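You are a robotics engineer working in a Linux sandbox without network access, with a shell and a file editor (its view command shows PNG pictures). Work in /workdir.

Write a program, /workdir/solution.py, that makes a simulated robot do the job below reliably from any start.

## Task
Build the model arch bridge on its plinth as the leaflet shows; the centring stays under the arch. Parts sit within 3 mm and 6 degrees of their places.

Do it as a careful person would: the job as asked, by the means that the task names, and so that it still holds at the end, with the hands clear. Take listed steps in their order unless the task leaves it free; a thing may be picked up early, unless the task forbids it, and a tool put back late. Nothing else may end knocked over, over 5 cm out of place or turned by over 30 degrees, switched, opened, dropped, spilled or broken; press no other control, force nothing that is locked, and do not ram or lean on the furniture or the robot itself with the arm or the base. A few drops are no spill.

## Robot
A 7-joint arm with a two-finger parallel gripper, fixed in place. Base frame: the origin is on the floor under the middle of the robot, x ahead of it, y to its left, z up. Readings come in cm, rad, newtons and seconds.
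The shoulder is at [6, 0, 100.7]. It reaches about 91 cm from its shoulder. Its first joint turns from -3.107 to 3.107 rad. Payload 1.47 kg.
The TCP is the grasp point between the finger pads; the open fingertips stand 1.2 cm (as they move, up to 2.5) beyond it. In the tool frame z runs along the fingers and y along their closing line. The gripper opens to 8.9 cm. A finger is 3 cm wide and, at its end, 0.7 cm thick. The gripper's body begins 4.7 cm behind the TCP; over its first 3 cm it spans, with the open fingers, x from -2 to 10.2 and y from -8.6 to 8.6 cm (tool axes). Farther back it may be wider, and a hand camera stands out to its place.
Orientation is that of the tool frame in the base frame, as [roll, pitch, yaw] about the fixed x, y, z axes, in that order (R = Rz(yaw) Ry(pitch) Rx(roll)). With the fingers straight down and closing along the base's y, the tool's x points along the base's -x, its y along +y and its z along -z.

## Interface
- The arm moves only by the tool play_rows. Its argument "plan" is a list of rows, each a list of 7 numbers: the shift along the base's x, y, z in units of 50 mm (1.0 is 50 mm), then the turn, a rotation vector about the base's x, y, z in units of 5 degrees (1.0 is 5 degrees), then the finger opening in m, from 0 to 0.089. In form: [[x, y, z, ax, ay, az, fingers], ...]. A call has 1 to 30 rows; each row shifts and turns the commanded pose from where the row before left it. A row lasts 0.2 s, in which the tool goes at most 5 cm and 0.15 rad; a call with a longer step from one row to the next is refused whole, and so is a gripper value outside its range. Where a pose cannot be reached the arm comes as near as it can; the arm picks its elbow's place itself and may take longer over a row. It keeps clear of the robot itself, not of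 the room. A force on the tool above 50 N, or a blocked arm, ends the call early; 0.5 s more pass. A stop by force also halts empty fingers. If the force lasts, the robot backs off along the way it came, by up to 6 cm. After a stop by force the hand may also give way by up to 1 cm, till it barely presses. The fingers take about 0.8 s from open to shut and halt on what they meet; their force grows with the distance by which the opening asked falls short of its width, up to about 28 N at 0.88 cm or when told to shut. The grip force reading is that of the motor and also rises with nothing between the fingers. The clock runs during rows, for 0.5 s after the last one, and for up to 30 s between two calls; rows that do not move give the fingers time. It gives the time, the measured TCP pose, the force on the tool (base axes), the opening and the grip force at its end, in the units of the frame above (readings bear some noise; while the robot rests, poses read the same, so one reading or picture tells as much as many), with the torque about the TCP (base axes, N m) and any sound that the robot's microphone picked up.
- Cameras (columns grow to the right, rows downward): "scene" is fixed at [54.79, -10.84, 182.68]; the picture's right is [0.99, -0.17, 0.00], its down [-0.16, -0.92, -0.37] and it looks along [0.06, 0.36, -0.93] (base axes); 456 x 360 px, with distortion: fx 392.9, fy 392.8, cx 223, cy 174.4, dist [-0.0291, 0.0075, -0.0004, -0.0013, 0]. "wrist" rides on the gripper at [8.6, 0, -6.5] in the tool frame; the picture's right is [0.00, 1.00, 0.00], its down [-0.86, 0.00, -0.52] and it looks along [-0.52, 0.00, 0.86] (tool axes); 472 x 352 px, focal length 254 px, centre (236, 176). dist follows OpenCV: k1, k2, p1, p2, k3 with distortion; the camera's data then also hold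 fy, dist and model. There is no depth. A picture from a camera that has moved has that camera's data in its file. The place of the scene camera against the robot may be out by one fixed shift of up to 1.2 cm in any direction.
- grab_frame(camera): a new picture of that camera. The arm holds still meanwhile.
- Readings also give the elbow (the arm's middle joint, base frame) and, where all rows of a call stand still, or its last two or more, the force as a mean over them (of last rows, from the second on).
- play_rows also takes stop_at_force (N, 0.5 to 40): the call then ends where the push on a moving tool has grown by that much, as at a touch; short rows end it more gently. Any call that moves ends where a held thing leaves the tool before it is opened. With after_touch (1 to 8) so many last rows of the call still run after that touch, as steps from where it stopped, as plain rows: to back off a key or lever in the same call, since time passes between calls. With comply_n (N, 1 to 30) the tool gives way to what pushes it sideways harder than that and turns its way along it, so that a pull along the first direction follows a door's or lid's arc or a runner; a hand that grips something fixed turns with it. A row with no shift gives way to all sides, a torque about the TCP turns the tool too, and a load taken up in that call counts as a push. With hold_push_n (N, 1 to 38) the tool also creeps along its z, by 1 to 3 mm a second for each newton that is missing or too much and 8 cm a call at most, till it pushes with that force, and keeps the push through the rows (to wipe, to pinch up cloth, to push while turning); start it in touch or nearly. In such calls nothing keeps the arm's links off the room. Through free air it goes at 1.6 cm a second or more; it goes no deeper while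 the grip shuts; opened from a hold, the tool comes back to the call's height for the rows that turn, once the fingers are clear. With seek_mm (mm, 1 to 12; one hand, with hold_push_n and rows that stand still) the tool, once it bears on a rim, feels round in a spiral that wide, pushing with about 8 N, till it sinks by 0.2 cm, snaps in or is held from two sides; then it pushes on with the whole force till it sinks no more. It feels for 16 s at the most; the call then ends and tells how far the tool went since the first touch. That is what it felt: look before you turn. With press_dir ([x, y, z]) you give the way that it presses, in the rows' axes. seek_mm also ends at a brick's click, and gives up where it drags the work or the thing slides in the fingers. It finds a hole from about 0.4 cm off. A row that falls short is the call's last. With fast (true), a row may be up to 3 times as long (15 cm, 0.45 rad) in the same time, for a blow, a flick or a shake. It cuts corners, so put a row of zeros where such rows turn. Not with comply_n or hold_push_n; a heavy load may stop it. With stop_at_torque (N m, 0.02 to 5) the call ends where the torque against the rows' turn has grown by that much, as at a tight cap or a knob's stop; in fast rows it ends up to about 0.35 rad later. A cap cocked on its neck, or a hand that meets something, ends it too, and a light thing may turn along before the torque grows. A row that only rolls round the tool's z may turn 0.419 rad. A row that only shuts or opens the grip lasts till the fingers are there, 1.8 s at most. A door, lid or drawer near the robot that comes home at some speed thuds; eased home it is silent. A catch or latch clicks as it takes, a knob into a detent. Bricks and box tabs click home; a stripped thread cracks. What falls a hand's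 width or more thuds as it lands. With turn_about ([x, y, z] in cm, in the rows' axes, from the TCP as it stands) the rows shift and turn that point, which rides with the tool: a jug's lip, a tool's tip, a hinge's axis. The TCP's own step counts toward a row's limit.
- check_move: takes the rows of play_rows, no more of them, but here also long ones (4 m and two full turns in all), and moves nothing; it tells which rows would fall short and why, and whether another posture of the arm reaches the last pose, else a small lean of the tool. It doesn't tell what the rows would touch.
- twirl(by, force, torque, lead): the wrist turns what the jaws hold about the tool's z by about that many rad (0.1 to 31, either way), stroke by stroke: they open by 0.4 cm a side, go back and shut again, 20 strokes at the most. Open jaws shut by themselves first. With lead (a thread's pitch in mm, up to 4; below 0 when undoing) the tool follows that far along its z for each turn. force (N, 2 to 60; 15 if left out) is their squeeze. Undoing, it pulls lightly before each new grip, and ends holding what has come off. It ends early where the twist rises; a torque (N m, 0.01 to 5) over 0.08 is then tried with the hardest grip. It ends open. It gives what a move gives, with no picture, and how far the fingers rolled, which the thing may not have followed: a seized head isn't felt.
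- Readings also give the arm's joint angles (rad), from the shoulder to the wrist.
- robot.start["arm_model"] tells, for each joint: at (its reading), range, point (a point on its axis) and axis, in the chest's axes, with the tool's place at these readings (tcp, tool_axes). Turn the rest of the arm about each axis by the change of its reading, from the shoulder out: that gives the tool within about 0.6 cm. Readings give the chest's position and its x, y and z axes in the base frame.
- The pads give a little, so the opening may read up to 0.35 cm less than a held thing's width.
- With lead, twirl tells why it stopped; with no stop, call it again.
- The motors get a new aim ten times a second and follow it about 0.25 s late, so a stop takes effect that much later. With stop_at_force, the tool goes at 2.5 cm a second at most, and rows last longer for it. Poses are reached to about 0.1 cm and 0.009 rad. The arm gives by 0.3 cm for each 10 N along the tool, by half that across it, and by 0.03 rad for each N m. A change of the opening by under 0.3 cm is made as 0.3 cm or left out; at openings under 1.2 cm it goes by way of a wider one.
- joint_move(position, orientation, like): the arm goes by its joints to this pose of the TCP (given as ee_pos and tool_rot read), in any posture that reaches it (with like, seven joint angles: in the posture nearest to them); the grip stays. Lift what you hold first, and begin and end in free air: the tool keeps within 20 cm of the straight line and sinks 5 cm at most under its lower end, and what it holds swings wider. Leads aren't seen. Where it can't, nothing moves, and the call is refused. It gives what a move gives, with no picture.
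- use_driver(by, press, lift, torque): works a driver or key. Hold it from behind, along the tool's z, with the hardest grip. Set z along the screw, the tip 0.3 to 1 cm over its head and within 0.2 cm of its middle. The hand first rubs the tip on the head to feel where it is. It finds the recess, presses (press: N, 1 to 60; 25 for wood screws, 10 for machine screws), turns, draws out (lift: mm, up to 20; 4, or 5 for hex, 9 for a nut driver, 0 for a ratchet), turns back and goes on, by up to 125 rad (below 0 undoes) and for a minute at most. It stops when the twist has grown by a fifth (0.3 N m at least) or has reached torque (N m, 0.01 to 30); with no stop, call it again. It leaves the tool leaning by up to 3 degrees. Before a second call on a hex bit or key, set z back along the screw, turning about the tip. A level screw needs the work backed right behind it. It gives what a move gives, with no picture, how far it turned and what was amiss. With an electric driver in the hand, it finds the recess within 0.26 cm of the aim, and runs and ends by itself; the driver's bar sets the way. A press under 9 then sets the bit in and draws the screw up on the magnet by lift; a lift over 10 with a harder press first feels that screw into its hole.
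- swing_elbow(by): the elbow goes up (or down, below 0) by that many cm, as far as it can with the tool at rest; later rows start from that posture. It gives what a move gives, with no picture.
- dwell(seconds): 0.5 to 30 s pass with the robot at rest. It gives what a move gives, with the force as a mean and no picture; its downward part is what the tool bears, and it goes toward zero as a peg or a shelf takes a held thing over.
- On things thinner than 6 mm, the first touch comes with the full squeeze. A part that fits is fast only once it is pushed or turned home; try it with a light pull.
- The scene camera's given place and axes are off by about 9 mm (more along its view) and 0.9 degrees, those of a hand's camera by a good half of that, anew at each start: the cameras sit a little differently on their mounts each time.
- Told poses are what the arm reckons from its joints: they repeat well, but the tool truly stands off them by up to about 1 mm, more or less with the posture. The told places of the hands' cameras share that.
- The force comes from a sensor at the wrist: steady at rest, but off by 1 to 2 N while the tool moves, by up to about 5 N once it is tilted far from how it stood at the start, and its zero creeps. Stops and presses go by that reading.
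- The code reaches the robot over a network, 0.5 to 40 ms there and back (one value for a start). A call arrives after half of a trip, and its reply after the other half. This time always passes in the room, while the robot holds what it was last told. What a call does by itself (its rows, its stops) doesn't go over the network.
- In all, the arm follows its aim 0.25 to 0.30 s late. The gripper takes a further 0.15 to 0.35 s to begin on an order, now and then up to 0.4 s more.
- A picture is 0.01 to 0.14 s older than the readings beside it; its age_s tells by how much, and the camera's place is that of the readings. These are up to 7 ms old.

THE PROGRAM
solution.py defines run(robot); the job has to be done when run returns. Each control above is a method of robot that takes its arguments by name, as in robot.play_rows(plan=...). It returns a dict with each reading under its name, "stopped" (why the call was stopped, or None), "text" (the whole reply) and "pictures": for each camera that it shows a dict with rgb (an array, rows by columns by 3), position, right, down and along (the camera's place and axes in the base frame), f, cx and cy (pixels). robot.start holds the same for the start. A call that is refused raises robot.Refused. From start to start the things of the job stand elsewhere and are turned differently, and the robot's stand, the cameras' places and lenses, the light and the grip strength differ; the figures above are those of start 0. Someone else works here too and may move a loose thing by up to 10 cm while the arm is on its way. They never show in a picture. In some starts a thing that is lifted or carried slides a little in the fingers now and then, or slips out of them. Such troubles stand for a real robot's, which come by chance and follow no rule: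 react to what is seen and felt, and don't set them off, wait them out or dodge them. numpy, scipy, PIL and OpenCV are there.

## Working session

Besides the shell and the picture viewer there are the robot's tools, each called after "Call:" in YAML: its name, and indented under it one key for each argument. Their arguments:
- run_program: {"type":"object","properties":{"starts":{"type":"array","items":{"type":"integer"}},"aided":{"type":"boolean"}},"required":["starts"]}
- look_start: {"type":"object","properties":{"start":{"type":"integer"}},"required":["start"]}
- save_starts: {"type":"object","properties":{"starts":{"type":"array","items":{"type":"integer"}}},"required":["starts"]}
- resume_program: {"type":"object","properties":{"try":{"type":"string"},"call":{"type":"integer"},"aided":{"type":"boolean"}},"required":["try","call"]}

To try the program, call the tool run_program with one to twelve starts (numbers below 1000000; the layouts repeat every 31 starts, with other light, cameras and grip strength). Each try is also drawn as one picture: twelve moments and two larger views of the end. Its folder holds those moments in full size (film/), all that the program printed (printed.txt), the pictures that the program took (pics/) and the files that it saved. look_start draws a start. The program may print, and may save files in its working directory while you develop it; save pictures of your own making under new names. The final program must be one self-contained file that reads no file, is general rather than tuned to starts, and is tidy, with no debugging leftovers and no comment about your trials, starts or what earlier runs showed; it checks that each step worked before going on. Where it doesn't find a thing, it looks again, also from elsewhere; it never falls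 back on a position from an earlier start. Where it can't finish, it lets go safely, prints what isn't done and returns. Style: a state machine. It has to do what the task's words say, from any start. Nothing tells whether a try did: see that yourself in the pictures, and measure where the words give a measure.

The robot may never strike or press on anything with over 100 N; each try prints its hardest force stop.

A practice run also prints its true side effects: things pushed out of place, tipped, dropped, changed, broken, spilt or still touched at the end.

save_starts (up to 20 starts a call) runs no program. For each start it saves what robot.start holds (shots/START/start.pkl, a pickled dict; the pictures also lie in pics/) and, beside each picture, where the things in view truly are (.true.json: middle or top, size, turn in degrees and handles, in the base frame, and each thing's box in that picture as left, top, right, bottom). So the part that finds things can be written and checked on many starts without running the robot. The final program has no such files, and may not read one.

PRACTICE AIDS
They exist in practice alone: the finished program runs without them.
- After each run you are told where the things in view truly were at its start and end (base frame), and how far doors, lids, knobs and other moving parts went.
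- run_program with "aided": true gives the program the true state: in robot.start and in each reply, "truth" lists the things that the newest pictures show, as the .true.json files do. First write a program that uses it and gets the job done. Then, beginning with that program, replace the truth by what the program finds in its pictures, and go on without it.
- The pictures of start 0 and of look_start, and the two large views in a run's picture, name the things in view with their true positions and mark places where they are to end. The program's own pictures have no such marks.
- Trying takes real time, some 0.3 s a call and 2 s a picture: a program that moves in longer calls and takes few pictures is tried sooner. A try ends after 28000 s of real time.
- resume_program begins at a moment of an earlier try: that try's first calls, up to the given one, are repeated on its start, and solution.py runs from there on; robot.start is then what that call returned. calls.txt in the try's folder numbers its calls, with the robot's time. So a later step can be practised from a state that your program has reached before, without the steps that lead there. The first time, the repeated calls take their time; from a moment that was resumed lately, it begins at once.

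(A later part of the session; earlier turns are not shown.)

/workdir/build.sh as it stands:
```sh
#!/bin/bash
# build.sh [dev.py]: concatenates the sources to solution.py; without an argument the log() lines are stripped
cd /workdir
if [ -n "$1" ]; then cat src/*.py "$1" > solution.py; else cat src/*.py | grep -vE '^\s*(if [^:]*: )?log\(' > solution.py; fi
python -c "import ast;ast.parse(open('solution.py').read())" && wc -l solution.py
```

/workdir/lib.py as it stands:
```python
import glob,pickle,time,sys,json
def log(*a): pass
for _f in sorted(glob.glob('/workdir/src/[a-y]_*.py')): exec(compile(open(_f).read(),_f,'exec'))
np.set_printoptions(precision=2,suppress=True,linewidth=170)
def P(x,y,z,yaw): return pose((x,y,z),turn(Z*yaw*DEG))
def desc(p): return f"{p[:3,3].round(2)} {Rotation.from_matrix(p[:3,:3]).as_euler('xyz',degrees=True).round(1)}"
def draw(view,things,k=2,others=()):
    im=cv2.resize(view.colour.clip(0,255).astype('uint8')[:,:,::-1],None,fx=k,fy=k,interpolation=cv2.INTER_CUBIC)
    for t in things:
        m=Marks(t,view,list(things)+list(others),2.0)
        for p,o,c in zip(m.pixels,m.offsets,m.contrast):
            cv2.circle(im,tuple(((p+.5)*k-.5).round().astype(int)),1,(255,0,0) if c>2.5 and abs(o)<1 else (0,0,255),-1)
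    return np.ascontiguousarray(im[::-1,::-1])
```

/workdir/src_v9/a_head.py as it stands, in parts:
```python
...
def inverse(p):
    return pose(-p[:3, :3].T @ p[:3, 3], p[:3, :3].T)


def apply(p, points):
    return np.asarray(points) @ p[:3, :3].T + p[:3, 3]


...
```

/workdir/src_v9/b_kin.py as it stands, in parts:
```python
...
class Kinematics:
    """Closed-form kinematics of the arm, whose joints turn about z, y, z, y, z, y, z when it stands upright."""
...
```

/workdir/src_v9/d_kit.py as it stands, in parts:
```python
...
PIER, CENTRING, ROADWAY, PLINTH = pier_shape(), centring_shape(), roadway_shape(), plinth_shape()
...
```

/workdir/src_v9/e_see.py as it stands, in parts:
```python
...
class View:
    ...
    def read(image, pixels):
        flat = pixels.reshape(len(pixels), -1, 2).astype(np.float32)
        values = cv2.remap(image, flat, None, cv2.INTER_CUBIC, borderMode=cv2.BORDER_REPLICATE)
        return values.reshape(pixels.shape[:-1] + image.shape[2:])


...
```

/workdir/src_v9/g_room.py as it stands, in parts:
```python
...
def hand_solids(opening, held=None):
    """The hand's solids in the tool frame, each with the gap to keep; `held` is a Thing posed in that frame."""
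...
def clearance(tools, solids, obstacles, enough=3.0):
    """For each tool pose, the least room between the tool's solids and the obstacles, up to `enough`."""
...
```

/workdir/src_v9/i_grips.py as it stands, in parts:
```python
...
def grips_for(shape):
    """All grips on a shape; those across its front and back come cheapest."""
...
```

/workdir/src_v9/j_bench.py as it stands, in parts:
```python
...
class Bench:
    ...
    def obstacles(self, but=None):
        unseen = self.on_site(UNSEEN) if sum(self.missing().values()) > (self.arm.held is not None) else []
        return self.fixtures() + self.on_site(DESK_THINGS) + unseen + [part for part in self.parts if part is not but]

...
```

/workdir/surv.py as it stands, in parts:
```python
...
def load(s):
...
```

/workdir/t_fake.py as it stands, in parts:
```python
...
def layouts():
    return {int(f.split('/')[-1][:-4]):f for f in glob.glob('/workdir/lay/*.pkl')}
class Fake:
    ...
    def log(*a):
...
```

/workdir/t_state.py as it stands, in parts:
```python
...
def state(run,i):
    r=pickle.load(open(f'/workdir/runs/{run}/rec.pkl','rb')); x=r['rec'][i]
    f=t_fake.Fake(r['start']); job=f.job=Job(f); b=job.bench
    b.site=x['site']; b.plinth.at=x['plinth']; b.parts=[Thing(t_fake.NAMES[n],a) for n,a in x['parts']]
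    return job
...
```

```bash
cd /workdir && cat t_state.py t_fake.py t_slips.py dev.py summ.sh judge.py; ls runs | tail -30
```

```text
# t_state.py <run> <idx>: a Job on the fake in a recorded state
import lib,t_fake
from lib import *
def state(run,i):
    r=pickle.load(open(f'/workdir/runs/{run}/rec.pkl','rb')); x=r['rec'][i]
    f=t_fake.Fake(r['start']); job=f.job=Job(f); b=job.bench
    b.site=x['site']; b.plinth.at=x['plinth']; b.parts=[Thing(t_fake.NAMES[n],a) for n,a in x['parts']]
    return job
def layout(run,i):
    r=pickle.load(open(f'/workdir/runs/{run}/rec.pkl','rb')); x=r['rec'][i]
    return dict(start=r['start'],site=x['site'],parts=x['parts'])
# t_fake.py <layout files or survey starts...> : runs the state machine on a kinematic fake with perfect perception
import lib,os
from lib import *
NAMES={s.name:s for s in KIT}
VERB='-v' in sys.argv
def layouts():
    return {int(f.split('/')[-1][:-4]):f for f in glob.glob('/workdir/lay/*.pkl')}
class Fake:
    class Refused(Exception): pass
    def __init__(s,start):
        s.start=dict(start,pictures={'scene':None}); s.kin=Kinematics(start); s.q=np.array(start['joint angles']); s.w=8.9; s.t=0; s.n=0
        s.p=s.kin.forward(s.q)[0][0]; s.jump=0; s.expo={}
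    def rep(s,stopped=None):
        s.n+=1
        return dict(stopped=stopped,time_s=s.t,ee_pos=s.p[:3,3].copy(),tool_rot=Rotation.from_matrix(s.p[:3,:3]).as_euler('xyz'),ft_force=[0,0,0],moment=[0,0,0],grip_width=s.w,grip_force=0,**{'joint angles':s.q.copy()})
    def dwell(s,seconds): s.t+=seconds; return s.rep()
    def grab_frame(s,camera):
        c=s.p@CAMERA
        return dict(pictures={camera:dict(rgb=np.zeros((352,472,3),np.uint8),position=c[:3,3],right=c[:3,0],down=c[:3,1],along=c[:3,2],f=254,cx=236,cy=176)})
    def joint_move(s,position,orientation,like):
        if s.job.arm.held: # exposure
            m=(inverse(s.job.bench.site)@s.kin.forward(s.q+np.linspace(0,1,30)[:,None]*(np.array(like)-s.q))[0])@np.r_[s.job.arm.held.middle,1]
            s.expo.setdefault(s.job.moves,[]).append((m[:,1].min(),m[:,2].max()))
        s.p=pose(position,Rotation.from_euler('xyz',orientation).as_matrix()); s.t+=np.abs(np.array(like)-s.q).max()/.8+1; s.q=np.array(like); return s.rep()
    def play_rows(s,plan,stop_at_force=None):
        j=s.job
        for r in plan:
            p=nudged(s.p,np.r_[np.array(r[:3])*5,np.array(r[3:6])*5*DEG]); s.t+=.2
            if j.arm.held and stop_at_force and r[2]<0 and j.seat is not None and norm((p-j.seat)[:2,3])<1.5 and p[2,3]<j.seat[2,3] and r[2]>-0.06: return s.rep('touch')
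            q,st=s.kin.best(p,s.q,3.0)
            if st[0]==np.inf: print('   FAKE unreachable row'); return s.rep('unreachable')
            if np.abs(q[0]-s.q).max()>1: print('   FAKE posture jump',s.q,q[0])
            s.p,s.q=p,q[0]
            s.w=r[6]*100
            if j.move and s.w<j.move.grip.widths[0]-.5: s.w=j.move.grip.widths[0]
        return s.rep()
def trial(d):
    f=Fake(d['start']); job=f.job=Job(f); b=job.bench; out=[]
    def find_site(p,side): b.site=b.plinth.at=d['site']; return [b.look(*w) for w in PLINTH_VIEWS]
    def find_missing(*a):
        if not b.parts: b.parts=[Thing(NAMES[n],a) for n,a in d['parts']]
    def measure_held(view,turning=None):
        if turning is not None: job.arm.held.at=turning
    b.find_site,b.find_missing,b.measure_held=find_site,find_missing,measure_held
    b.update=b.steady=b.follow_plinth=lambda *a,**k:None; b.refit=lambda part,*a,**k:(part,1.0)
    def log(*a):
        if a[0]=='MOVE':
            m=a[1]; c=lambda at:apply(inverse(b.site)@at,m.part.shape.middle).round(0).astype(int).tolist()
            tl=lambda t:int(np.arccos(-t[2,2])/DEG)
            out.append(f"{m.part.shape.name[-5:]}{c(m.part.at)}>{m.slot.name if m.slot else str(c(m.target))+str((inverse(b.site)@m.target)[2,:3].round(1))} k{m.grip.kinds[0]} t{tl(m.part.at@m.tool)}/{tl(m.target@m.grip.tools[0])}{' ASKEW%d'%(norm(difference(m.tool,m.grip.tools[0])[3:])/DEG) if m.askew else ''}")
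            if VERB: print('  ',out[-1],flush=True)
        elif a[0]=='  route':
            job.legs+=max(a[1]-1,0)
            if a[3]<1.5 and a[1]: print('   lesser route',a,job.moves)
        elif a[0]=='  carry': print('   c%.1f+%.1f+%.1f'%a[1:],end='')
        elif VERB and a[0] in('table','best spot'): print('  ',*a)
    lib.log=log; job.legs=0; job.run()
    print('   y/z',' '.join('%.0f/%.0f'%(min(a for a,b in v),max(b for a,b in v)) for v in f.expo.values()))
    print('   moves',job.moves-1,'troubles',job.troubles,'time %.0f'%f.t,'legs',job.legs,'|',' ; '.join(o for o in out if '>[' in o or 't_drop' in sys.argv[0]))
if __name__=='__main__':
    L=layouts()
    for s in [int(a) for a in sys.argv[1:] if a[0]!='-'] or sorted(L):
        print('layout',s,flush=True); t=time.time(); trial(pickle.load(open(L[s],'rb'))); print('   cpu %.0f'%(time.time()-t),flush=True)
import glob,re
n=0;takes=0
for f in sorted(glob.glob('runs/0[12][0-9]_*/log.txt')):
    calls={}
    try:
        for l in open(f.replace('log.txt','calls.txt')):
            p=l.split()
            if p and p[0].isdigit(): calls[int(p[0])]=(float(p[1]),p[3])
    except Exception as e: continue
    take=None; k=0; done=False
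    for l in open(f):
        if l.startswith('STATE take'): take=(float(l.split()[2]),int((re.search(r'call (\d+)',l) or [0,0])[1])); k+=1; takes+=1; done=False
        if l.startswith('STATE'): st=l.split()[1]
        m=re.match(r'\s+call (\d+) (\w+) .*left the tool',l)
        if m and not done:
            c=int(m.group(1)); done=True
            print(f[5:-8],'grasp',k,st,m.group(2),'t since take',round(calls.get(c,(0,))[0]-take[0],1),'calls',c-take[1])
        elif 'slipped out' in l and not done:
            done=True; print(f[5:-8],'grasp',k,st,'(noticed later)')
print(takes)


# ======== development logging
import time,pickle,os,traceback
np.set_printoptions(precision=3,suppress=True,linewidth=200)
_L=open('log.txt','w'); _S={'n':0,'job':None,'truth':{}, 'rec':[], 't0':time.time()}
_N={'bridge pier':PIER,'arch centring':CENTRING,'arch stone':STONE,'keystone':KEYSTONE,'roadway':ROADWAY}
def _f(a):
    j=_S['job']
    if isinstance(a,Thing):
        p=inverse(j.bench.site)@a.at
        tr=[t for t in _S.get('last',[]) if _N.get(t['name']) is a.shape]
        e=min([a.middle-t['centre'] for t in tr],key=norm) if tr else None
        return f"{a.shape.name} mid{apply(p,a.shape.middle).round(2)} rpy{Rotation.from_matrix(p[:3,:3]).as_euler('xyz',degrees=True).round(1)}"+(f" err{e.round(2)}" if e is not None else '')
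    if isinstance(a,View):
        _S['n']+=1
        _S['rec'].append(dict(pic=j.arm.last_picture,g=j.arm.width,site=j.bench.site,plinth=j.bench.plinth.at,mount=j.arm.mount.correction,parts=[(p.shape.name,p.at) for p in j.bench.parts],held=j.arm.held and (j.arm.held.shape.name,j.arm.held.at),truth=_S.get('last')))
        c=inverse(j.bench.site)@a.camera
        return f"#{_S['n']-1} call{_S.get('calls')} cam{c[:3,3].round(1)}"
    if isinstance(a,Move):
        def td(tool):
            z=(inverse(j.bench.site)@tool)[:3]; return f"z{z[:,2].round(2)} x{z[:,0].round(1)} tcp{z[:,3].round(1)}"
        return f"{_f(a.part)} -> {a.slot.name if a.slot else _f(Thing(a.part.shape,a.target))} kind {a.grip.kinds[0]} open {a.opening:.1f} | {'ASKEW ' if a.askew else ''}{td(a.part.at@a.tool)} | {td(a.target@a.grip.tools[0])}"
    if isinstance(a,Bench):
        o=[]
        for s in SLOTS:
            c=[p for p in a.parts if p.shape is s.shape and s.miss(a.plinth,p)[0]<1.5]
            if c: o.append(f"{s.name}{((c[0].middle-apply(s.nearest(a.plinth,c[0].at),s.shape.middle))@a.site[:3,:3]*10).round(1)}{s.miss(a.plinth,c[0])[1]/DEG:.1f}")
        return ' '.join(o)
    if isinstance(a,(float,np.floating)): return f"{a:.3f}"
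    if isinstance(a,list): return str(np.array(a).round(2).tolist()) if a and not isinstance(a[0],str) else str(a)
    return str(a).replace('np.float64','')[:150]
_J=open('jm.txt','w')
def log(*a):
    if a[0].startswith('  JM'):
        _J.write((f"\n{_S.get('calls')} {int(_S['job'].arm.held is not None)} " if a[0][-1]=='0' else ' ')+' '.join(f'{v:.3f}' for x in a[1:] for v in x)); _J.flush(); return
    if a[0].startswith('  not arr') and 'as much as' in str(a[1]): return
    _L.write(' '.join(map(_f,a))+(f" [real {time.time()-_S['t0']:.0f} cpu {time.process_time():.0f} call {_S.get('calls')}]" if a[0]=='STATE' else '')+'\n'); _L.flush()
class _R:
    def __init__(s,r): s.r=r; _S['calls']=0
    def __getattr__(s,k):
        v=getattr(s.r,k)
        if k in('start','Refused'): return v
        def call(**kw):
            o=v(**kw); _S['calls']+=1
            if o.get('time_s',0)>3000: raise RuntimeError('dev time cap')
            if o.get('truth') and k=='grab_frame': _S['last']=o['truth']
            if (o.get('stopped') and 'as much as was asked' not in o['stopped']) or o.get('sound') or 'thud' in o.get('text',''): log('   call',_S['calls'],k,(o.get('stopped') or '')[:60],o.get('sound'),[l for l in o.get('text','').split('\n') if 'thud' in l])
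            return o
        return call
def _judge(robot,job):
    if not robot.start.get('truth'): return
    T={}
    for r in _S['rec'][-3:]:
        for t in r['truth'] or []: T[(t['name'],tuple(t.get('centre',())))]=t
    T=list(T.values()); pl=[t for t in T if t['name']=='bridge plinth'][0]
    yaw=pl['yaw']*DEG; yaw+=np.pi*(np.cos(yaw-np.arctan2(job.bench.site[1,0],job.bench.site[0,0]))<0)
    site=pose(np.r_[pl['centre'][:2],81.5],about_z(yaw)); out=[]; worst=0
    for s in SLOTS:
        w=apply(s.ways[0],s.shape.middle)
        c=[((apply(inverse(site),t['centre'])-w)*10,t) for t in T if _N.get(t['name']) is s.shape]
        e,t=min(c,key=lambda e:norm(e[0])) if c else (np.full(3,99.),None)
        worst=max(worst,norm(e)); out.append(f"{s.name}{e.round(1)}"+(f"y{t['yaw']:.0f}t{t['tilt']}" if t else ''))
    log('JUDGE',f'worst {worst:.1f}'); _L.write(' '.join(out)+'\n'); _L.flush()
_MODEL={'at': [1.50011, -0.65258, -0.83217, 1.81392, -0.47421, 1.77517, -2.46563], 'range': [[-3.05433, 3.05433], [-2.02458, 2.05949], [-3.05433, 3.05433], [-0.05236, 3.15905], [-3.05433, 3.05433], [-1.65806, 3.10669], [-3.05433, 3.05433]], 'point': [[6.0, 0.0, 0.0], [6.0, 0.0, 0.0], [4.74, -17.75, 23.28], [8.81, -15.22, 25.42], [36.06, 2.11, 39.21], [36.06, 2.11, 39.21], [41.99, 6.91, 29.53]], 'axis': [[0.0, 0.0, 1.0], [-0.9975, 0.0707, 0.0], [-0.0429, -0.6058, 0.7945], [-0.6301, 0.6335, 0.449], [0.7629, 0.613, 0.2057], [-0.6268, 0.7792, 0.0024], [0.0007, 0.0036, -1.0]], 'slides': [False, False, False, False, False, False, False], 'tcp': [42.0, 6.96, 14.55], 'tool_axes': [[-1.0, -0.0014, -0.0007], [-0.0014, 1.0, 0.0036], [0.0007, 0.0036, -1.0]]}
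def run(robot):
    if 'arm_model' not in robot.start: robot.start['arm_model']=_MODEL
    if 'scene' not in robot.start.get('pictures',{}):
        o=robot.grab_frame(camera='scene'); robot.start['pictures']=o['pictures']; robot.start['truth']=o.get('truth')
    _S['job']=job=Job(_R(robot))
    try: job.run()
    except Exception: traceback.print_exc(); _L.write(traceback.format_exc()); _L.flush()
    try: _judge(robot,job)
    except Exception: _L.write(traceback.format_exc()); _L.flush()
    for r in _S['rec']:
        r['pic']=dict(r['pic']); r['pic']['rgb']=cv2.imencode('.png',np.asarray(r['pic']['rgb']))[1]
    pickle.dump(dict(rec=_S['rec'],start={k:v for k,v in robot.start.items() if k!='pictures'}),open('rec.pkl','wb'))
#!/bin/bash
# summ.sh <run number>: the main events of each start
for d in runs/$1_start*; do echo "== $d $(grep STATE $d/log.txt | tail -1 | cut -d' ' -f3-) moves $(grep -c ^MOVE $d/log.txt) catches $(grep -c caught $d/log.txt) surveys $(grep -c 'STATE survey' $d/log.txt)"; grep -nE "TROUBLE|JUDGE|Error|   call .*(left|thud|block|force)" $d/log.txt | cut -c1-170 | head -${2:-8}; done
# end states typed from the replies: plinth xy yaw | piers | centring | stones | keystone | roadway
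import numpy as np,sys,re
def judge(line):
    name,rest=line.split(':'); v=[np.array([float(x) for x in p.split()]) for p in rest.split('|')]
    pl=v[0]; a=np.radians(pl[2]); R=np.array([[np.cos(a),np.sin(a),0],[-np.sin(a),np.cos(a),0],[0,0,1]])
    want=np.array([(s*x,0,z) for x,z in((10,88.0),(0,85.9),(6.48,87.53),(3.56,89.65),(0,90.6),(0,93.4)) for s in(-1,1)])
    P=np.concatenate(v[1:]).reshape(-1,3); L=(P-[pl[0],pl[1],0])@R.T
    e=np.linalg.norm(L[:,None]-want,axis=2); print(name,len(P),'parts, distinct places',len(set(e.argmin(1))),'worst mm',round(10*e.min(1).max(),1))
for l in open(sys.argv[1]):
    if l.strip(): judge(l)
023_start500028
023_start500029
023_start500030
024_start500005
025_start500005
026_start500005
027_start500005
027_start500021
027_start600003
027_start600005
027_start600006
027_start600010
027_start600013
027_start600016
027_start600019
027_start600021
027_start600024
027_start600031
028_start500021
028_start500029
028_start600016
028_start600040
028_start600041
028_start600043
029_start600050
029_start600051
029_start600053
029_start600054
029_start600056
029_start600057
```

```bash
cd /workdir && ./build.sh && python t_slips.py; grep -h "slipped out" runs/0[12][0-9]_*/printed.txt | sed 's/.*the //' | sort | uniq -c; ls runs | grep -cE '^0(1[5-9]|2[0-38])_'; grep -A3 "EMULATED DROP" runs/029_start600051/log.txt | cut -c1-200; grep -E "^MOVE" runs/029_start600051/log.txt | tail -3 | cut -c1-250; tail -25 runs/029_start600051/log.txt | cut -c1-200
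```

```text
2050 solution.py
010_start21 grasp 8 take play_rows t since take 3.1 calls 286
011_start0 grasp 8 line_up joint_move t since take 5.7 calls 5
012_start0 grasp 1 put_aside joint_move t since take 349.6 calls 238
012_start21 grasp 1 recover play_rows t since take 345.6 calls 230
015_start1 grasp 3 line_up joint_move t since take 6.2 calls 5
015_start76 grasp 3 line_up joint_move t since take 7.3 calls 6
015_start76 grasp 10 put_aside joint_move t since take 6.6 calls 5
015_start89 grasp 1 line_up joint_move t since take 5.3 calls 5
015_start90 grasp 2 line_up joint_move t since take 7.5 calls 5
015_start90 grasp 6 line_up joint_move t since take 10.6 calls 7
015_start91 grasp 5 line_up joint_move t since take 6.8 calls 5
017_start1 grasp 5 take play_rows t since take -231.6 calls 2
018_start132 grasp 7 take play_rows t since take 3.0 calls 2
018_start133 grasp 5 line_up joint_move t since take 6.0 calls 5
018_start134 grasp 10 take play_rows t since take 2.9 calls 2
023_start500013 grasp 3 line_up joint_move t since take 7.0 calls 6
023_start500013 grasp 7 line_up joint_move t since take 6.3 calls 7
023_start500019 grasp 3 line_up play_rows t since take 5.7 calls 5
023_start500030 grasp 6 line_up joint_move t since take 6.4 calls 5
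027_start600010 grasp 3 line_up joint_move t since take 7.5 calls 6
027_start600010 grasp 6 line_up joint_move t since take 8.1 calls 7
027_start600016 grasp 3 line_up joint_move t since take 13.8 calls 11
027_start600021 grasp 7 line_up joint_move t since take 8.4 calls 7
027_start600021 grasp 10 line_up joint_move t since take 6.7 calls 6
027_start600031 grasp 7 line_up joint_move t since take 6.7 calls 7
027_start600031 grasp 10 line_up joint_move t since take 5.4 calls 5
027_start600031 grasp 12 take play_rows t since take 3.0 calls 2
028_start500029 grasp 5 line_up joint_move t since take 6.2 calls 5
028_start500029 grasp 9 take play_rows t since take 3.2 calls 2
028_start600016 grasp 9 line_up joint_move t since take 6.7 calls 5
028_start600043 grasp 2 line_up play_rows t since take 5.9 calls 5
029_start600051 grasp 6 take play_rows t since take 6.5 calls 5
029_start600053 grasp 8 line_up joint_move t since take 9.9 calls 9
029_start600054 grasp 18 put_aside joint_move t since take 6.4 calls 5
029_start600054 grasp 20 take play_rows t since take 3.0 calls 2
029_start600054 grasp 32 put_aside joint_move t since take 6.4 calls 6
953
      1 centring has slipped out
      1 pier has slipped out
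75
EMULATED DROP 2 roadway mid[-0.02 -4.62 14.48] rpy[ 0.  -0.1  0.1] err[ 6.01  5.9  10.67]
TROUBLE emulated drop
STATE recover 1076.200 [real 2211 cpu 176 call 840]
STATE survey 1077.300 [real 2213 cpu 176 call 841]
MOVE arch stone mid[-23.74  -6.17   1.35] rpy[ -1.   -0.5 -87.2] err[ 0.02 -0.01  0.07] -> left upper stone kind 18 open 6.2 | z[-0.02 -0.01 -1.  ] x[-0.  1. -0.] tcp[-23.7  -6.5   3. ] | z[ 0.41 -0.   -0.91] x[-0.9  0.  -0.4] tcp[-3.9 -0.1  9.8]
MOVE keystone mid[ 33.1  -11.98   1.61] rpy[-0.7 -1.2 19.4] err[ 0.03 -0.1   0.04] -> keystone kind 54 open 6.2 | z[ 0.02 -0.   -1.  ] x[0.9 0.3 0. ] tcp[ 33.1 -12.    3.2] | z[ 0.  0. -1.] x[-1.  0. -0.] tcp[-0.  -0.1 10.8]
MOVE roadway mid[ -0.04 -13.03   0.93] rpy[-0.4 -0.2  0.9] err[ 0.04 -0.02  0.11] -> roadway kind 54 open 6.2 | z[ 0.   -0.01 -1.  ] x[1. 0. 0.] tcp[  3.6 -13.    2.7] | z[ 0.  0. -1.] x[ 1. -0.  0.] tcp[ 3.6 -0.1 13.7]
  plinth 450.000 [0.83, 0.78] [-0.017 -0.07   0.    -0.     0.     0.   ]
  steady [-0.012 -0.006 -0.011  0.     0.001 -0.   ] 0.759 87.000 [0.64 0.94 0.49 0.   0.   0.   0.96 0.   0.97]
  steady [-0.016 -0.015 -0.008 -0.001  0.     0.   ] 0.799 49.000 [0.74 0.   0.85 0.   0.   0.   0.   0.   0.  ]
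  steady [-0.018  0.007 -0.008 -0.     0.001  0.   ] 0.846 118.000 [0.91 0.   0.86 0.77 0.   0.6  0.   0.96 0.65]
  steady [-0.031 -0.027 -0.001 -0.001  0.001  0.   ] 0.855 52.000 [0.85 0.   0.86 0.   0.   0.   0.   0.   0.  ]
  steady [-0.008  0.02  -0.005  0.001  0.     0.   ] 0.890 52.000 [0.84 0.95 0.   0.   0.   0.   0.   0.   0.  ]
  steady [ 0.008 -0.002 -0.019  0.     0.     0.   ] 0.854 129.000 [0.94 0.87 0.   0.64 0.63 0.   0.97 0.   0.73]
  steady [-0.041  0.044  0.007  0.    -0.     0.001] 0.810 337.000 [0.74 0.64 0.91 0.58 0.72 0.75 0.85 0.99 0.82]
  steady [-0.016  0.006  0.014  0.     0.     0.001] 0.801 387.000 [0.72 0.81 0.85 0.55 0.83 0.73 0.91 0.98 0.87]
  steady [-0.003 -0.012  0.03  -0.     0.     0.   ] 0.787 425.000 [0.73 0.82 0.84 0.61 0.76 0.65 0.8  0.9  0.86]
  steady [ 0.004 -0.031  0.035  0.     0.     0.   ] 0.782 333.000 [0.85 0.8  0.55 0.63 0.88 0.5  0.92 0.98 0.74]
  steady [-0.037 -0.026 -0.032  0.001  0.001  0.   ] 0.785 418.000 [0.73 0.86 0.74 0.58 0.89 0.59 0.92 0.98 0.82]
  refit pier 0.842 [ 0.009 -0.004  0.001 -0.003 -0.     0.004]
  refit pier 0.845 [ 0.002  0.002  0.008 -0.     0.    -0.003]
  refit arch stone 0.773 [-0.     0.005 -0.001  0.001 -0.001 -0.   ]
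  refit arch stone 0.881 [ 0.041 -0.066 -0.061  0.012  0.001  0.009]
  refit arch stone 0.970 [ 0.006 -0.006  0.003  0.001 -0.002  0.   ]
  refit arch stone 0.879 [-0.005 -0.001  0.013  0.    -0.002  0.001]
  refit keystone 0.834 [ 0.006  0.016 -0.018  0.001 -0.002  0.004]
  refit roadway 0.656 [-0.009 -0.007 -0.023 -0.002 -0.     0.   ]
  refit centring 0.610 [-0.003  0.001 -0.005 -0.     0.    -0.001]
STATE choose 2453.200 [real 4530 cpu 366 call 2049]
STATE give_up 2453.200 [real 4530 cpu 366 call 2049]
JUDGE worst 120.1
left pier[-0.4 -1.4  0. ]y135t0 right pier[ 0.4 -0.   0. ]y-45t0 centring[-0.   0.   0.3]y135t0 left lower stone[ 0.3  0.7 -0.3]y-45t48 right lower stone[ 0.4 -0.  -0.3]y135t48 left upper stone[ 0.1  
```

```bash
cd /workdir && cat src/b_kin.py && python - <<'E'
from lib import *
import t_fake
for s,f in sorted(t_fake.layouts().items()):
    d=pickle.load(open(f,'rb')); k=Kinematics(d['start'])
    print(s,apply(inverse(d['site']),k.shoulder).round(0),end=' | ')
E
```

```text
# ---------------------------------------------------------------- the arm's kinematics

MAST, MAST_BERTH = (-12.0, 20.0), 13.5     # the robot's own mast, and how near the elbow may come to it


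def about_y(angle):
    c, s, out = np.cos(angle), np.sin(angle), np.zeros(np.shape(angle) + (3, 3))
    out[..., 0, 0], out[..., 0, 2], out[..., 1, 1], out[..., 2, 0], out[..., 2, 2] = c, s, 1, -s, c
    return out


def about_z(angle):
    c, s, out = np.cos(angle), np.sin(angle), np.zeros(np.shape(angle) + (3, 3))
    out[..., 0, 0], out[..., 0, 1], out[..., 1, 0], out[..., 1, 1], out[..., 2, 2] = c, -s, s, c, 1
    return out


class Kinematics:
    """Closed-form kinematics of the arm, whose joints turn about z, y, z, y, z, y, z when it stands upright."""

    def __init__(self, start):
        model = start["arm_model"]
        points = np.vstack([model["point"], model["tcp"]])
        axes = unit(np.array(model["axis"], float))
        for i, angle in enumerate(model["at"]):
            back = turn(-axes[i] * angle)
            points[i + 1:] = (points[i + 1:] - points[i]) @ back.T + points[i]
            axes[i + 1:] = axes[i + 1:] @ back.T
        points[:, 1] = 0
        self.shoulder = np.array(start["chest position"]) + points[1]
        self.upper, self.fore, self.hand = points[3] - points[1], points[5] - points[3], points[7] - points[5]
        self.low, self.high = np.array(model["range"]).T

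    def forward(self, q):
        """Tool poses, elbows and wrists for a stack of joint angles."""
        q = np.atleast_2d(q).T
        upper = about_z(q[0]) @ about_y(q[1]) @ about_z(q[2])
        fore = upper @ about_y(q[3])
        hand = fore @ about_z(q[4]) @ about_y(q[5])
        elbow = self.shoulder + upper @ self.upper
        wrist = elbow + fore @ self.fore
        tool = np.tile(np.eye(4), (q.shape[1], 1, 1))
        tool[:, :3, :3], tool[:, :3, 3] = hand @ about_z(q[6] + np.pi), wrist + hand @ self.hand
        return tool, elbow, wrist

    def postures(self, tools, steps=96):
        """All postures for a stack of tool poses: the index of the pose, the joint angles and their strain."""
        last = np.linspace(self.low[6] + 0.06, self.high[6] - 0.06, steps)
        hand = tools[:, None, :3, :3] @ about_z(-last - np.pi)
        reach = tools[:, None, :3, 3] - hand @ self.hand - self.shoulder
        a, b = norm(self.upper), norm(self.fore)
        which, k = np.nonzero((norm(reach) < a + b - 0.03) & (norm(reach) > 22))
        hand, reach, last = hand[which, k], reach[which, k], last[k]
        straight = np.arctan2(self.upper[0], self.upper[2]) - np.arctan2(self.fore[0], self.fore[2])
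        bend = straight + np.arccos((norm(reach) ** 2 - a * a - b * b) / (2 * a * b))
        line = unit(self.upper + about_y(bend) @ self.fore)
        across = np.cross(Y, line)
        roll_axis = about_y(bend)[:, :, 2]
        u = unit(reach)
        e1 = unit(np.cross(np.cross(Z, u), u))
        e2 = np.cross(u, e1)
        pitch_axis = hand[:, :, 1]
        c1, c2 = np.sum(e1 * pitch_axis, 1), np.sum(e2 * pitch_axis, 1)
        ratio = -np.sum(roll_axis * line, 1) * np.sum(u * pitch_axis, 1) / (
            np.sum(roll_axis * across, 1) * np.hypot(c1, c2) + 1e-12)
        ok = np.tile(np.flatnonzero(np.abs(ratio) < 1), 2)
        swivel = wrapped(np.arctan2(c2, c1)[ok] + np.repeat([1, -1], len(ok) // 2) * np.arccos(ratio[ok]))
        ok, swivel = ok[np.abs(swivel) < 1.75], swivel[np.abs(swivel) < 1.75]
        down = np.cos(swivel)[:, None] * e1[ok] + np.sin(swivel)[:, None] * e2[ok]
        own = np.stack([across[ok], np.broadcast_to(Y, (len(ok), 3)), line[ok]], 1)
        upper = np.stack([down, np.cross(u[ok], down), u[ok]], 2) @ own
        wrist = (upper @ about_y(bend[ok])).transpose(0, 2, 1) @ hand[ok]
        q = np.stack([np.arctan2(upper[:, 1, 2], upper[:, 0, 2]), np.arccos(np.clip(upper[:, 2, 2], -1, 1)),
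                      np.arctan2(upper[:, 2, 1], -upper[:, 2, 0]), bend[ok],
                      np.arctan2(-wrist[:, 0, 1], wrist[:, 1, 1]), np.arctan2(-wrist[:, 2, 0], wrist[:, 2, 2]),
                      last[ok]], 1)
        mirrored = q * [1, -1, 1, 1, 1, 1, 1] + [np.pi, 0, np.pi, 0, 0, 0, 0]
        mirrored[:, [0, 2]] = wrapped(mirrored[:, [0, 2]])
        q, which, swivel = np.vstack([q, mirrored]), np.tile(which[ok], 2), np.tile(swivel, 2)
        room = np.minimum(q - self.low, self.high - q)
        strain = (0.6 * swivel ** 2 + 0.12 * q[:, 4] ** 2 + 0.1 * q[:, 2] ** 2
                  + 6 * np.sum(np.maximum(0.5 - room, 0) ** 2, 1) + 6 * np.maximum(straight + 0.6 - q[:, 3], 0) ** 2)
        elbows = np.tile(self.shoulder + upper @ self.upper, (2, 1))
        ok = (room.min(1) > 0.05) & (norm(elbows[:, :2] - MAST) > MAST_BERTH)
        return which[ok], q[ok], strain[ok]

    def best(self, tools, near=None, pull=0.08):
        """For each tool pose the least strained posture (close to `near`, if given); strain is inf if none."""
        tools = np.reshape(tools, (-1, 4, 4))
        angles, strains = np.zeros((len(tools), 7)), np.full(len(tools), np.inf)
        for first in range(0, len(tools), 500):
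            which, q, strain = self.postures(tools[first:first + 500], 96 if len(tools) > 20 else 600)
            rank = strain if near is None else strain + pull * np.sum((q - near) ** 2, 1)
            order = np.argsort(-rank)
            angles[first + which[order]], strains[first + which[order]] = q[order], strain[order]
        return angles, strains
0 [-21. -62.  19.] | 1 [ -1. -55.  19.] | 2 [-22. -57.  19.] | 3 [-16. -52.  19.] | 4 [-11. -57.  19.] | 5 [-21. -52.  19.] | 6 [-21. -52.  19.] | 7 [-21. -52.  19.] | 8 [-16. -57.  19.] | 9 [-11. -57.  19.] | 10 [-21. -52.  19.] | 11 [-21. -52.  19.] | 12 [-21. -52.  19.] | 13 [-16. -57.  19.] | 14 [-16. -57.  19.] | 15 [ -6. -52.  19.] | 16 [ -6. -62.  19.] | 17 [-21. -57.  19.] | 18 [-11. -62.  19.] | 19 [-16. -57.  19.] | 20 [-16. -52.  19.] | 21 [-11. -52.  19.] | 22 [-11. -62.  19.] | 23 [ -1. -52.  19.] | 24 [-21. -62.  19.] | 25 [-26. -47.  19.] | 26 [ -6. -52.  19.] | 27 [ -6. -52.  19.] | 28 [-21. -57.  19.] | 29 [-21. -57.  19.] | 30 [-11. -52.  19.] | 
```

```bash
cd /workdir && python - <<'E'
import glob,re
for f in sorted(glob.glob('runs/0[12][0-9]_*/log.txt')):
    L=open(f).read().split('\n'); mv=None
    for i,l in enumerate(L):
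        if l.startswith('MOVE'): mv=l
        if mv and mv.startswith('MOVE roadway') and ('left the tool' in l or 'EMULATED DROP' in l):
            nxt=[x for x in L[i:] if x.startswith('found roadway') or x.startswith('MOVE')][:1]
            print(f[5:-8],mv[13:70],'|',l.strip()[:60],'=>',nxt[0][:80] if nxt else None)
E
grep -h "^MOVE roadway" runs/0[12][0-9]_*/log.txt | grep -v "029_" | sed -E 's/.*roadway mid\[([^]]*)\] rpy\[([^]]*)\].*->.*kind ([0-9]*).*/\1|\3/' | awk -F'[ |]+' '{print}' | head -0; python - <<'E'
from lib import *
import t_fake
for s,f in sorted(t_fake.layouts().items()):
    d=pickle.load(open(f,'rb'))
    for n,a in d['parts']:
        if n=='roadway':
            p=inverse(d['site'])@a; print(s,apply(p,ROADWAY.middle).round(0),Rotation.from_matrix(p[:3,:3]).as_euler('xyz',degrees=True).round(0),end=' | ')
E
```

```text
027_start600031 mid[ -0.06 -13.06   0.91] rpy[   0.7   -0.  -179. ] err[- | call 850 play_rows stopped in row 5: the held thing left the => found roadway mid[ -0.04 -12.9    0.9 ] rpy[  -0.5   -0.  -179.1] err[-0.04 -0.0
027_start600031 mid[ -0.06 -13.06   0.91] rpy[   0.7   -0.  -179. ] err[- | not arrived stopped in row 5: the held thing left the tool;  => found roadway mid[ -0.04 -12.9    0.9 ] rpy[  -0.5   -0.  -179.1] err[-0.04 -0.0
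028_start600016 mid[ -0.12 -13.01   0.9 ] rpy[-0.3 -0.3  1.1] err[-0.14   | call 550 joint_move the held thing left the tool; the comman => found roadway mid[  0.94 -11.4    0.96] rpy[ 0.3 -0.1 -0.3] err[-0.05 -0.    0.1
028_start600016 mid[ -0.12 -13.01   0.9 ] rpy[-0.3 -0.3  1.1] err[-0.14   | not arrived the held thing left the tool; the commanded pose => found roadway mid[  0.94 -11.4    0.96] rpy[ 0.3 -0.1 -0.3] err[-0.05 -0.    0.1
028_start600016 mid[ -0.12 -13.01   0.9 ] rpy[-0.3 -0.3  1.1] err[-0.14   | TROUBLE the arm was stopped (the held thing left the tool; t => found roadway mid[  0.94 -11.4    0.96] rpy[ 0.3 -0.1 -0.3] err[-0.05 -0.    0.1
029_start600050 mid[  0.01 -13.06   0.91] rpy[   0.3    0.  -179. ] err[- | EMULATED DROP 3 roadway mid[ -0.38 -12.7   12.69] rpy[   0.1 => found roadway mid[ -0.26 -12.31   1.44] rpy[ 5.  -2.3 22.7] err[-0.18  0.05 -0.0
029_start600051 mid[ -0.04 -13.03   0.93] rpy[-0.4 -0.2  0.9] err[ 0.04 - | EMULATED DROP 2 roadway mid[-0.02 -4.62 14.48] rpy[ 0.  -0.1 => found roadway mid[ 0.19 -6.53  1.86] rpy[26.6 -0.2 -0.2] err[0.1  0.02 0.04]
029_start600054 mid[ -0.01 -13.06   0.97] rpy[0.2 0.1 0.9] err[ 0.08 -0.1 | EMULATED DROP 3 roadway mid[-0.05 -4.57 14.48] rpy[ 0.   0.  => found roadway mid[-0.33 -9.77  0.95] rpy[-179.4    0.1  179.6] err[ 0.09 -0.08  
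029_start600054 mid[  6.16 -11.     0.91] rpy[179.9   0.1  -0.2] err[ 0.1 | call 1112 joint_move the held thing left the tool; the comma => found roadway mid[  5.93 -11.62   0.91] rpy[-179.7    0.    -1. ] err[ 0.09 -0.1
029_start600054 mid[  6.16 -11.     0.91] rpy[179.9   0.1  -0.2] err[ 0.1 | not arrived the held thing left the tool; the commanded pose => found roadway mid[  5.93 -11.62   0.91] rpy[-179.7    0.    -1. ] err[ 0.09 -0.1
029_start600054 mid[  6.16 -11.     0.91] rpy[179.9   0.1  -0.2] err[ 0.1 | TROUBLE the arm was stopped (the held thing left the tool; t => found roadway mid[  5.93 -11.62   0.91] rpy[-179.7    0.    -1. ] err[ 0.09 -0.1
029_start600054 mid[  6.16 -11.     0.91] rpy[179.9   0.1  -0.2] err[ 0.1 | call 1114 play_rows stopped in row 1: the held thing left th => found roadway mid[  5.93 -11.62   0.91] rpy[-179.7    0.    -1. ] err[ 0.09 -0.1
029_start600054 mid[  6.16 -11.     0.91] rpy[179.9   0.1  -0.2] err[ 0.1 | not arrived stopped in row 1: the held thing left the tool;  => found roadway mid[  5.93 -11.62   0.91] rpy[-179.7    0.    -1. ] err[ 0.09 -0.1
029_start600054 mid[-21.89  -3.11   0.96] rpy[179.5   0.3 -60.5] err[ 0.0 | call 1218 play_rows stopped in row 5: the held thing left th => found roadway mid[-21.94  -3.07   0.97] rpy[180.   -0.3 119.6] err[ 0.09 -0.13  
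029_start600054 mid[-21.89  -3.11   0.96] rpy[179.5   0.3 -60.5] err[ 0.0 | not arrived stopped in row 5: the held thing left the tool;  => found roadway mid[-21.94  -3.07   0.97] rpy[180.   -0.3 119.6] err[ 0.09 -0.13  
029_start600054 mid[-21.87  -3.13   0.95] rpy[179.9   0.3 -60.4] err[ 0.1 | call 1810 joint_move the held thing left the tool; the comma => found roadway mid[-22.05  -2.99   0.98] rpy[-179.8    0.1  -75.9] err[0.07 0.   
029_start600054 mid[-21.87  -3.13   0.95] rpy[179.9   0.3 -60.4] err[ 0.1 | not arrived the held thing left the tool; the commanded pose => found roadway mid[-22.05  -2.99   0.98] rpy[-179.8    0.1  -75.9] err[0.07 0.   
029_start600054 mid[-21.87  -3.13   0.95] rpy[179.9   0.3 -60.4] err[ 0.1 | TROUBLE the arm was stopped (the held thing left the tool; t => found roadway mid[-22.05  -2.99   0.98] rpy[-179.8    0.1  -75.9] err[0.07 0.   
029_start600056 mid[ -0.05 -13.09   0.9 ] rpy[-1.  0.  1.] err[-0.06 -0.0 | EMULATED DROP 4 roadway mid[  0.44 -13.33  17.32] rpy[ -1.1  => found roadway mid[  0.42 -14.48   1.24] rpy[  6.    5.  -39.8] err[ 0.09  0.03 -
0 [ -0. -13.   1.] [-1. -0.  1.] | 1 [ -0. -13.   1.] [-1. -0.  1.] | 2 [  0. -13.   1.] [   0.   -0. -179.] | 3 [ -0. -13.   1.] [-1. -0.  1.] | 4 [ -0. -13.   1.] [-0. -0.  1.] | 5 [ -0. -13.   1.] [   1.    0. -179.] | 6 [ -0. -13.   1.] [   1.    0. -179.] | 7 [ -0. -13.   1.] [ 0. -0.  1.] | 8 [ -0. -13.   1.] [-1. -0.  1.] | 9 [ -0. -13.   1.] [-1. -0.  1.] | 10 [ -0. -13.   1.] [-1. -0.  1.] | 11 [ -0. -13.   1.] [   1.    0. -179.] | 12 [ -0. -13.   1.] [-1. -0.  1.] | 13 [ -0. -13.   1.] [   1.    0. -179.] | 14 [ -0. -13.   1.] [   1.    0. -179.] | 15 [ -0. -13.   1.] [-1. -0.  1.] | 16 [ -0. -13.   1.] [-1. -0.  1.] | 17 [ -0. -13.   1.] [-1. -0.  1.] | 18 [  0. -13.   1.] [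   1.   -0. -179.] | 19 [ -0. -13.   1.] [   1.    0. -179.] | 20 [ -0. -13.   1.] [-1. -0.  1.] | 21 [ -0. -13.   1.] [-1. -0.  1.] | 22 [ -0. -13.   1.] [   1.    0. -179.] | 23 [ -0. -13.   1.] [   1.    0. -179.] | 24 [ -0. -13.   1.] [   1.    0. -179.] | 25 [ -0. -13.   1.] [-0. -0.  1.] | 26 [ -0. -13.   1.] [-1. -0.  1.] | 27 [  0. -13.   1.] [-1.  0.  1.] | 28 [  0. -13.   1.] [-1.  0.  1.] | 29 [ -0. -13.   1.] [   1.    0. -179.] | 30 [ -0. -13.   1.] [   0.    0. -179.] | 
```

```bash
cd /workdir && python - <<'E'
import pickle
r=pickle.load(open('runs/029_start600051/rec.pkl','rb')); print(len(r['rec']))
E
grep -nE "^(STATE|TROUBLE|found|MOVE)" runs/029_start600051/log.txt | sed -n '/1076/,$p' | cut -c1-130 | head -24; grep -n "picture" runs/029_start600051/log.txt | tail -12 | cut -c1-80
```

```text
219
607:STATE recover 1076.200 [real 2211 cpu 176 call 840]
608:STATE survey 1077.300 [real 2213 cpu 176 call 841]
740:found roadway mid[ 0.19 -6.53  1.86] rpy[26.6 -0.2 -0.2] err[0.1  0.02 0.04]
741:STATE choose 1433.000 [real 2819 cpu 222 call 1173]
743:TROUBLE no part can be reached
744:STATE recover 1433.000 [real 2831 cpu 235 call 1173]
745:STATE survey 1460.400 [real 2866 cpu 235 call 1174]
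836:found centring mid[-0.02 -0.02  4.52] rpy[ 2.2 -1.2 -0.8] err[ 0.05 -0.03  0.21]
837:STATE choose 1689.700 [real 3236 cpu 259 call 1388]
839:TROUBLE no part can be reached
840:STATE recover 1689.700 [real 3249 cpu 273 call 1388]
841:STATE survey 1712.700 [real 3279 cpu 273 call 1389]
932:found centring mid[-0.02 -0.01  4.51] rpy[ 2.1 -1.1 -0.8] err[ 0.06 -0.02  0.19]
933:STATE choose 1937.400 [real 3654 cpu 297 call 1601]
935:TROUBLE no part can be reached
936:STATE recover 1937.400 [real 3663 cpu 307 call 1601]
937:STATE survey 1957.000 [real 3688 cpu 307 call 1602]
981:STATE choose 2072.400 [real 3877 cpu 313 call 1717]
983:TROUBLE no part can be reached
984:STATE recover 2072.400 [real 3890 cpu 325 call 1717]
985:STATE survey 2090.500 [real 3915 cpu 325 call 1719]
1076:found centring mid[-0.03  0.01  4.49] rpy[ 2.1 -0.8 -0.6] err[ 0.07 -0.01  0.18]
1077:STATE choose 2314.500 [real 4308 cpu 349 call 1933]
1079:TROUBLE no part can be reached
1053:picture #207 call1933 cam[ 6.4  0.3 29.1]
1083:picture #208 call1940 cam[-44.2  -2.8  33.4]
1085:picture #209 call1947 cam[15.2 -5.2 31.6]
1087:picture #210 call1966 cam[ 29.2 -16.2  35.3]
1089:picture #211 call1972 cam[35.1 -2.  36.4]
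1091:picture #212 call1978 cam[-17.7  -3.8  32.9]
1093:picture #213 call1997 cam[-28.8 -16.3  35.4]
1095:picture #214 call2014 cam[16.4 -9.2 23.1]
1097:picture #215 call2019 cam[  6.4 -10.7  27.2]
1099:picture #216 call2024 cam[  0.2 -18.7  23.1]
1101:picture #217 call2041 cam[-19.2 -11.3  19.5]
1103:picture #218 call2049 cam[  6.9 -12.4  26.2]
```

```bash
cd /workdir && python rec.py 029_start600051 216 217 >/dev/null 2>&1; cat > t_x.py <<'E'
from lib import *
import t_state
job=t_state.state('029_start600051',218); b=job.bench
r=[p for p in b.parts if p.shape is ROADWAY][0]
print(apply(inverse(b.site)@r.at,[(0,y,z) for y in(-2.2,2.2) for z in(0,1.9)]).round(2))
g=grips_for(ROADWAY); print(len(g.costs),np.unique(g.kinds))
tools=r.at@g.tools
obs=b.obstacles(but=r)
for w,sp in((4.4,0),(4.4,1.0)):
    rows=np.flatnonzero((g.widths==w)&(tools[:,2,2]<-0.15))
    R=np.array([clearance(tools[rows],hand_solids(w+sp),[o]) for o in obs])
    k=np.argsort(-R.min(0))[:5]
    for i in k: print(sp,g.kinds[rows[i]],g.tools[rows[i]][:3,3].round(1),{o.shape.name[:6]:round(v,2) for o,v in zip(obs,R[:,i]) if v<0.5})
E
python t_x.py
```

```text
[[ 0.17 -8.16  0.03]
 [ 0.17 -9.02  1.72]
 [ 0.18 -4.24  2.02]
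 [ 0.17 -5.1   3.71]]
8090 [  0   1   2   3   4   5   6  12  13  14  15  16  17  18  19  20  21  22  23  24  30  31  32  33  34  35  36  37  38  39  40  41  42  48  49  50  51  52  53  54  55  56
  57  58  59  60  66  67  68  69  70  71 100 101 102 103 104 105 106 112 113 114 115 116 117 118 119 120 121 122 123 124 130 131 132 133 134 135 136 137 138 139 140 141
 142 148 149 150 151 152 153 154 155 156 157 158 159 160 166 167 168 169 170 171]
0 17 [2.1 0.  3.1] {'board': np.float64(0.17)}
0 53 [2.1 0.  3.1] {'board': np.float64(0.17)}
0 55 [-2.1  0.   3.1] {'board': np.float64(0.17)}
0 19 [-2.1  0.   3.1] {'board': np.float64(0.17)}
0 19 [1.6 0.  3.1] {'board': np.float64(0.14)}
1.0 53 [2.1 0.  3.1] {'board': np.float64(0.07), 'arch s': np.float64(0.2), 'keysto': np.float64(0.31)}
1.0 17 [2.1 0.  3.1] {'board': np.float64(0.07), 'arch s': np.float64(0.2), 'keysto': np.float64(0.31)}
1.0 55 [-2.1  0.   3.1] {'board': np.float64(0.07), 'arch s': np.float64(0.26), 'keysto': np.float64(0.31)}
1.0 19 [-2.1  0.   3.1] {'board': np.float64(0.07), 'arch s': np.float64(0.26), 'keysto': np.float64(0.31)}
1.0 55 [1.6 0.  3.1] {'board': np.float64(0.05), 'arch s': np.float64(0.19), 'keysto': np.float64(0.28)}
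```

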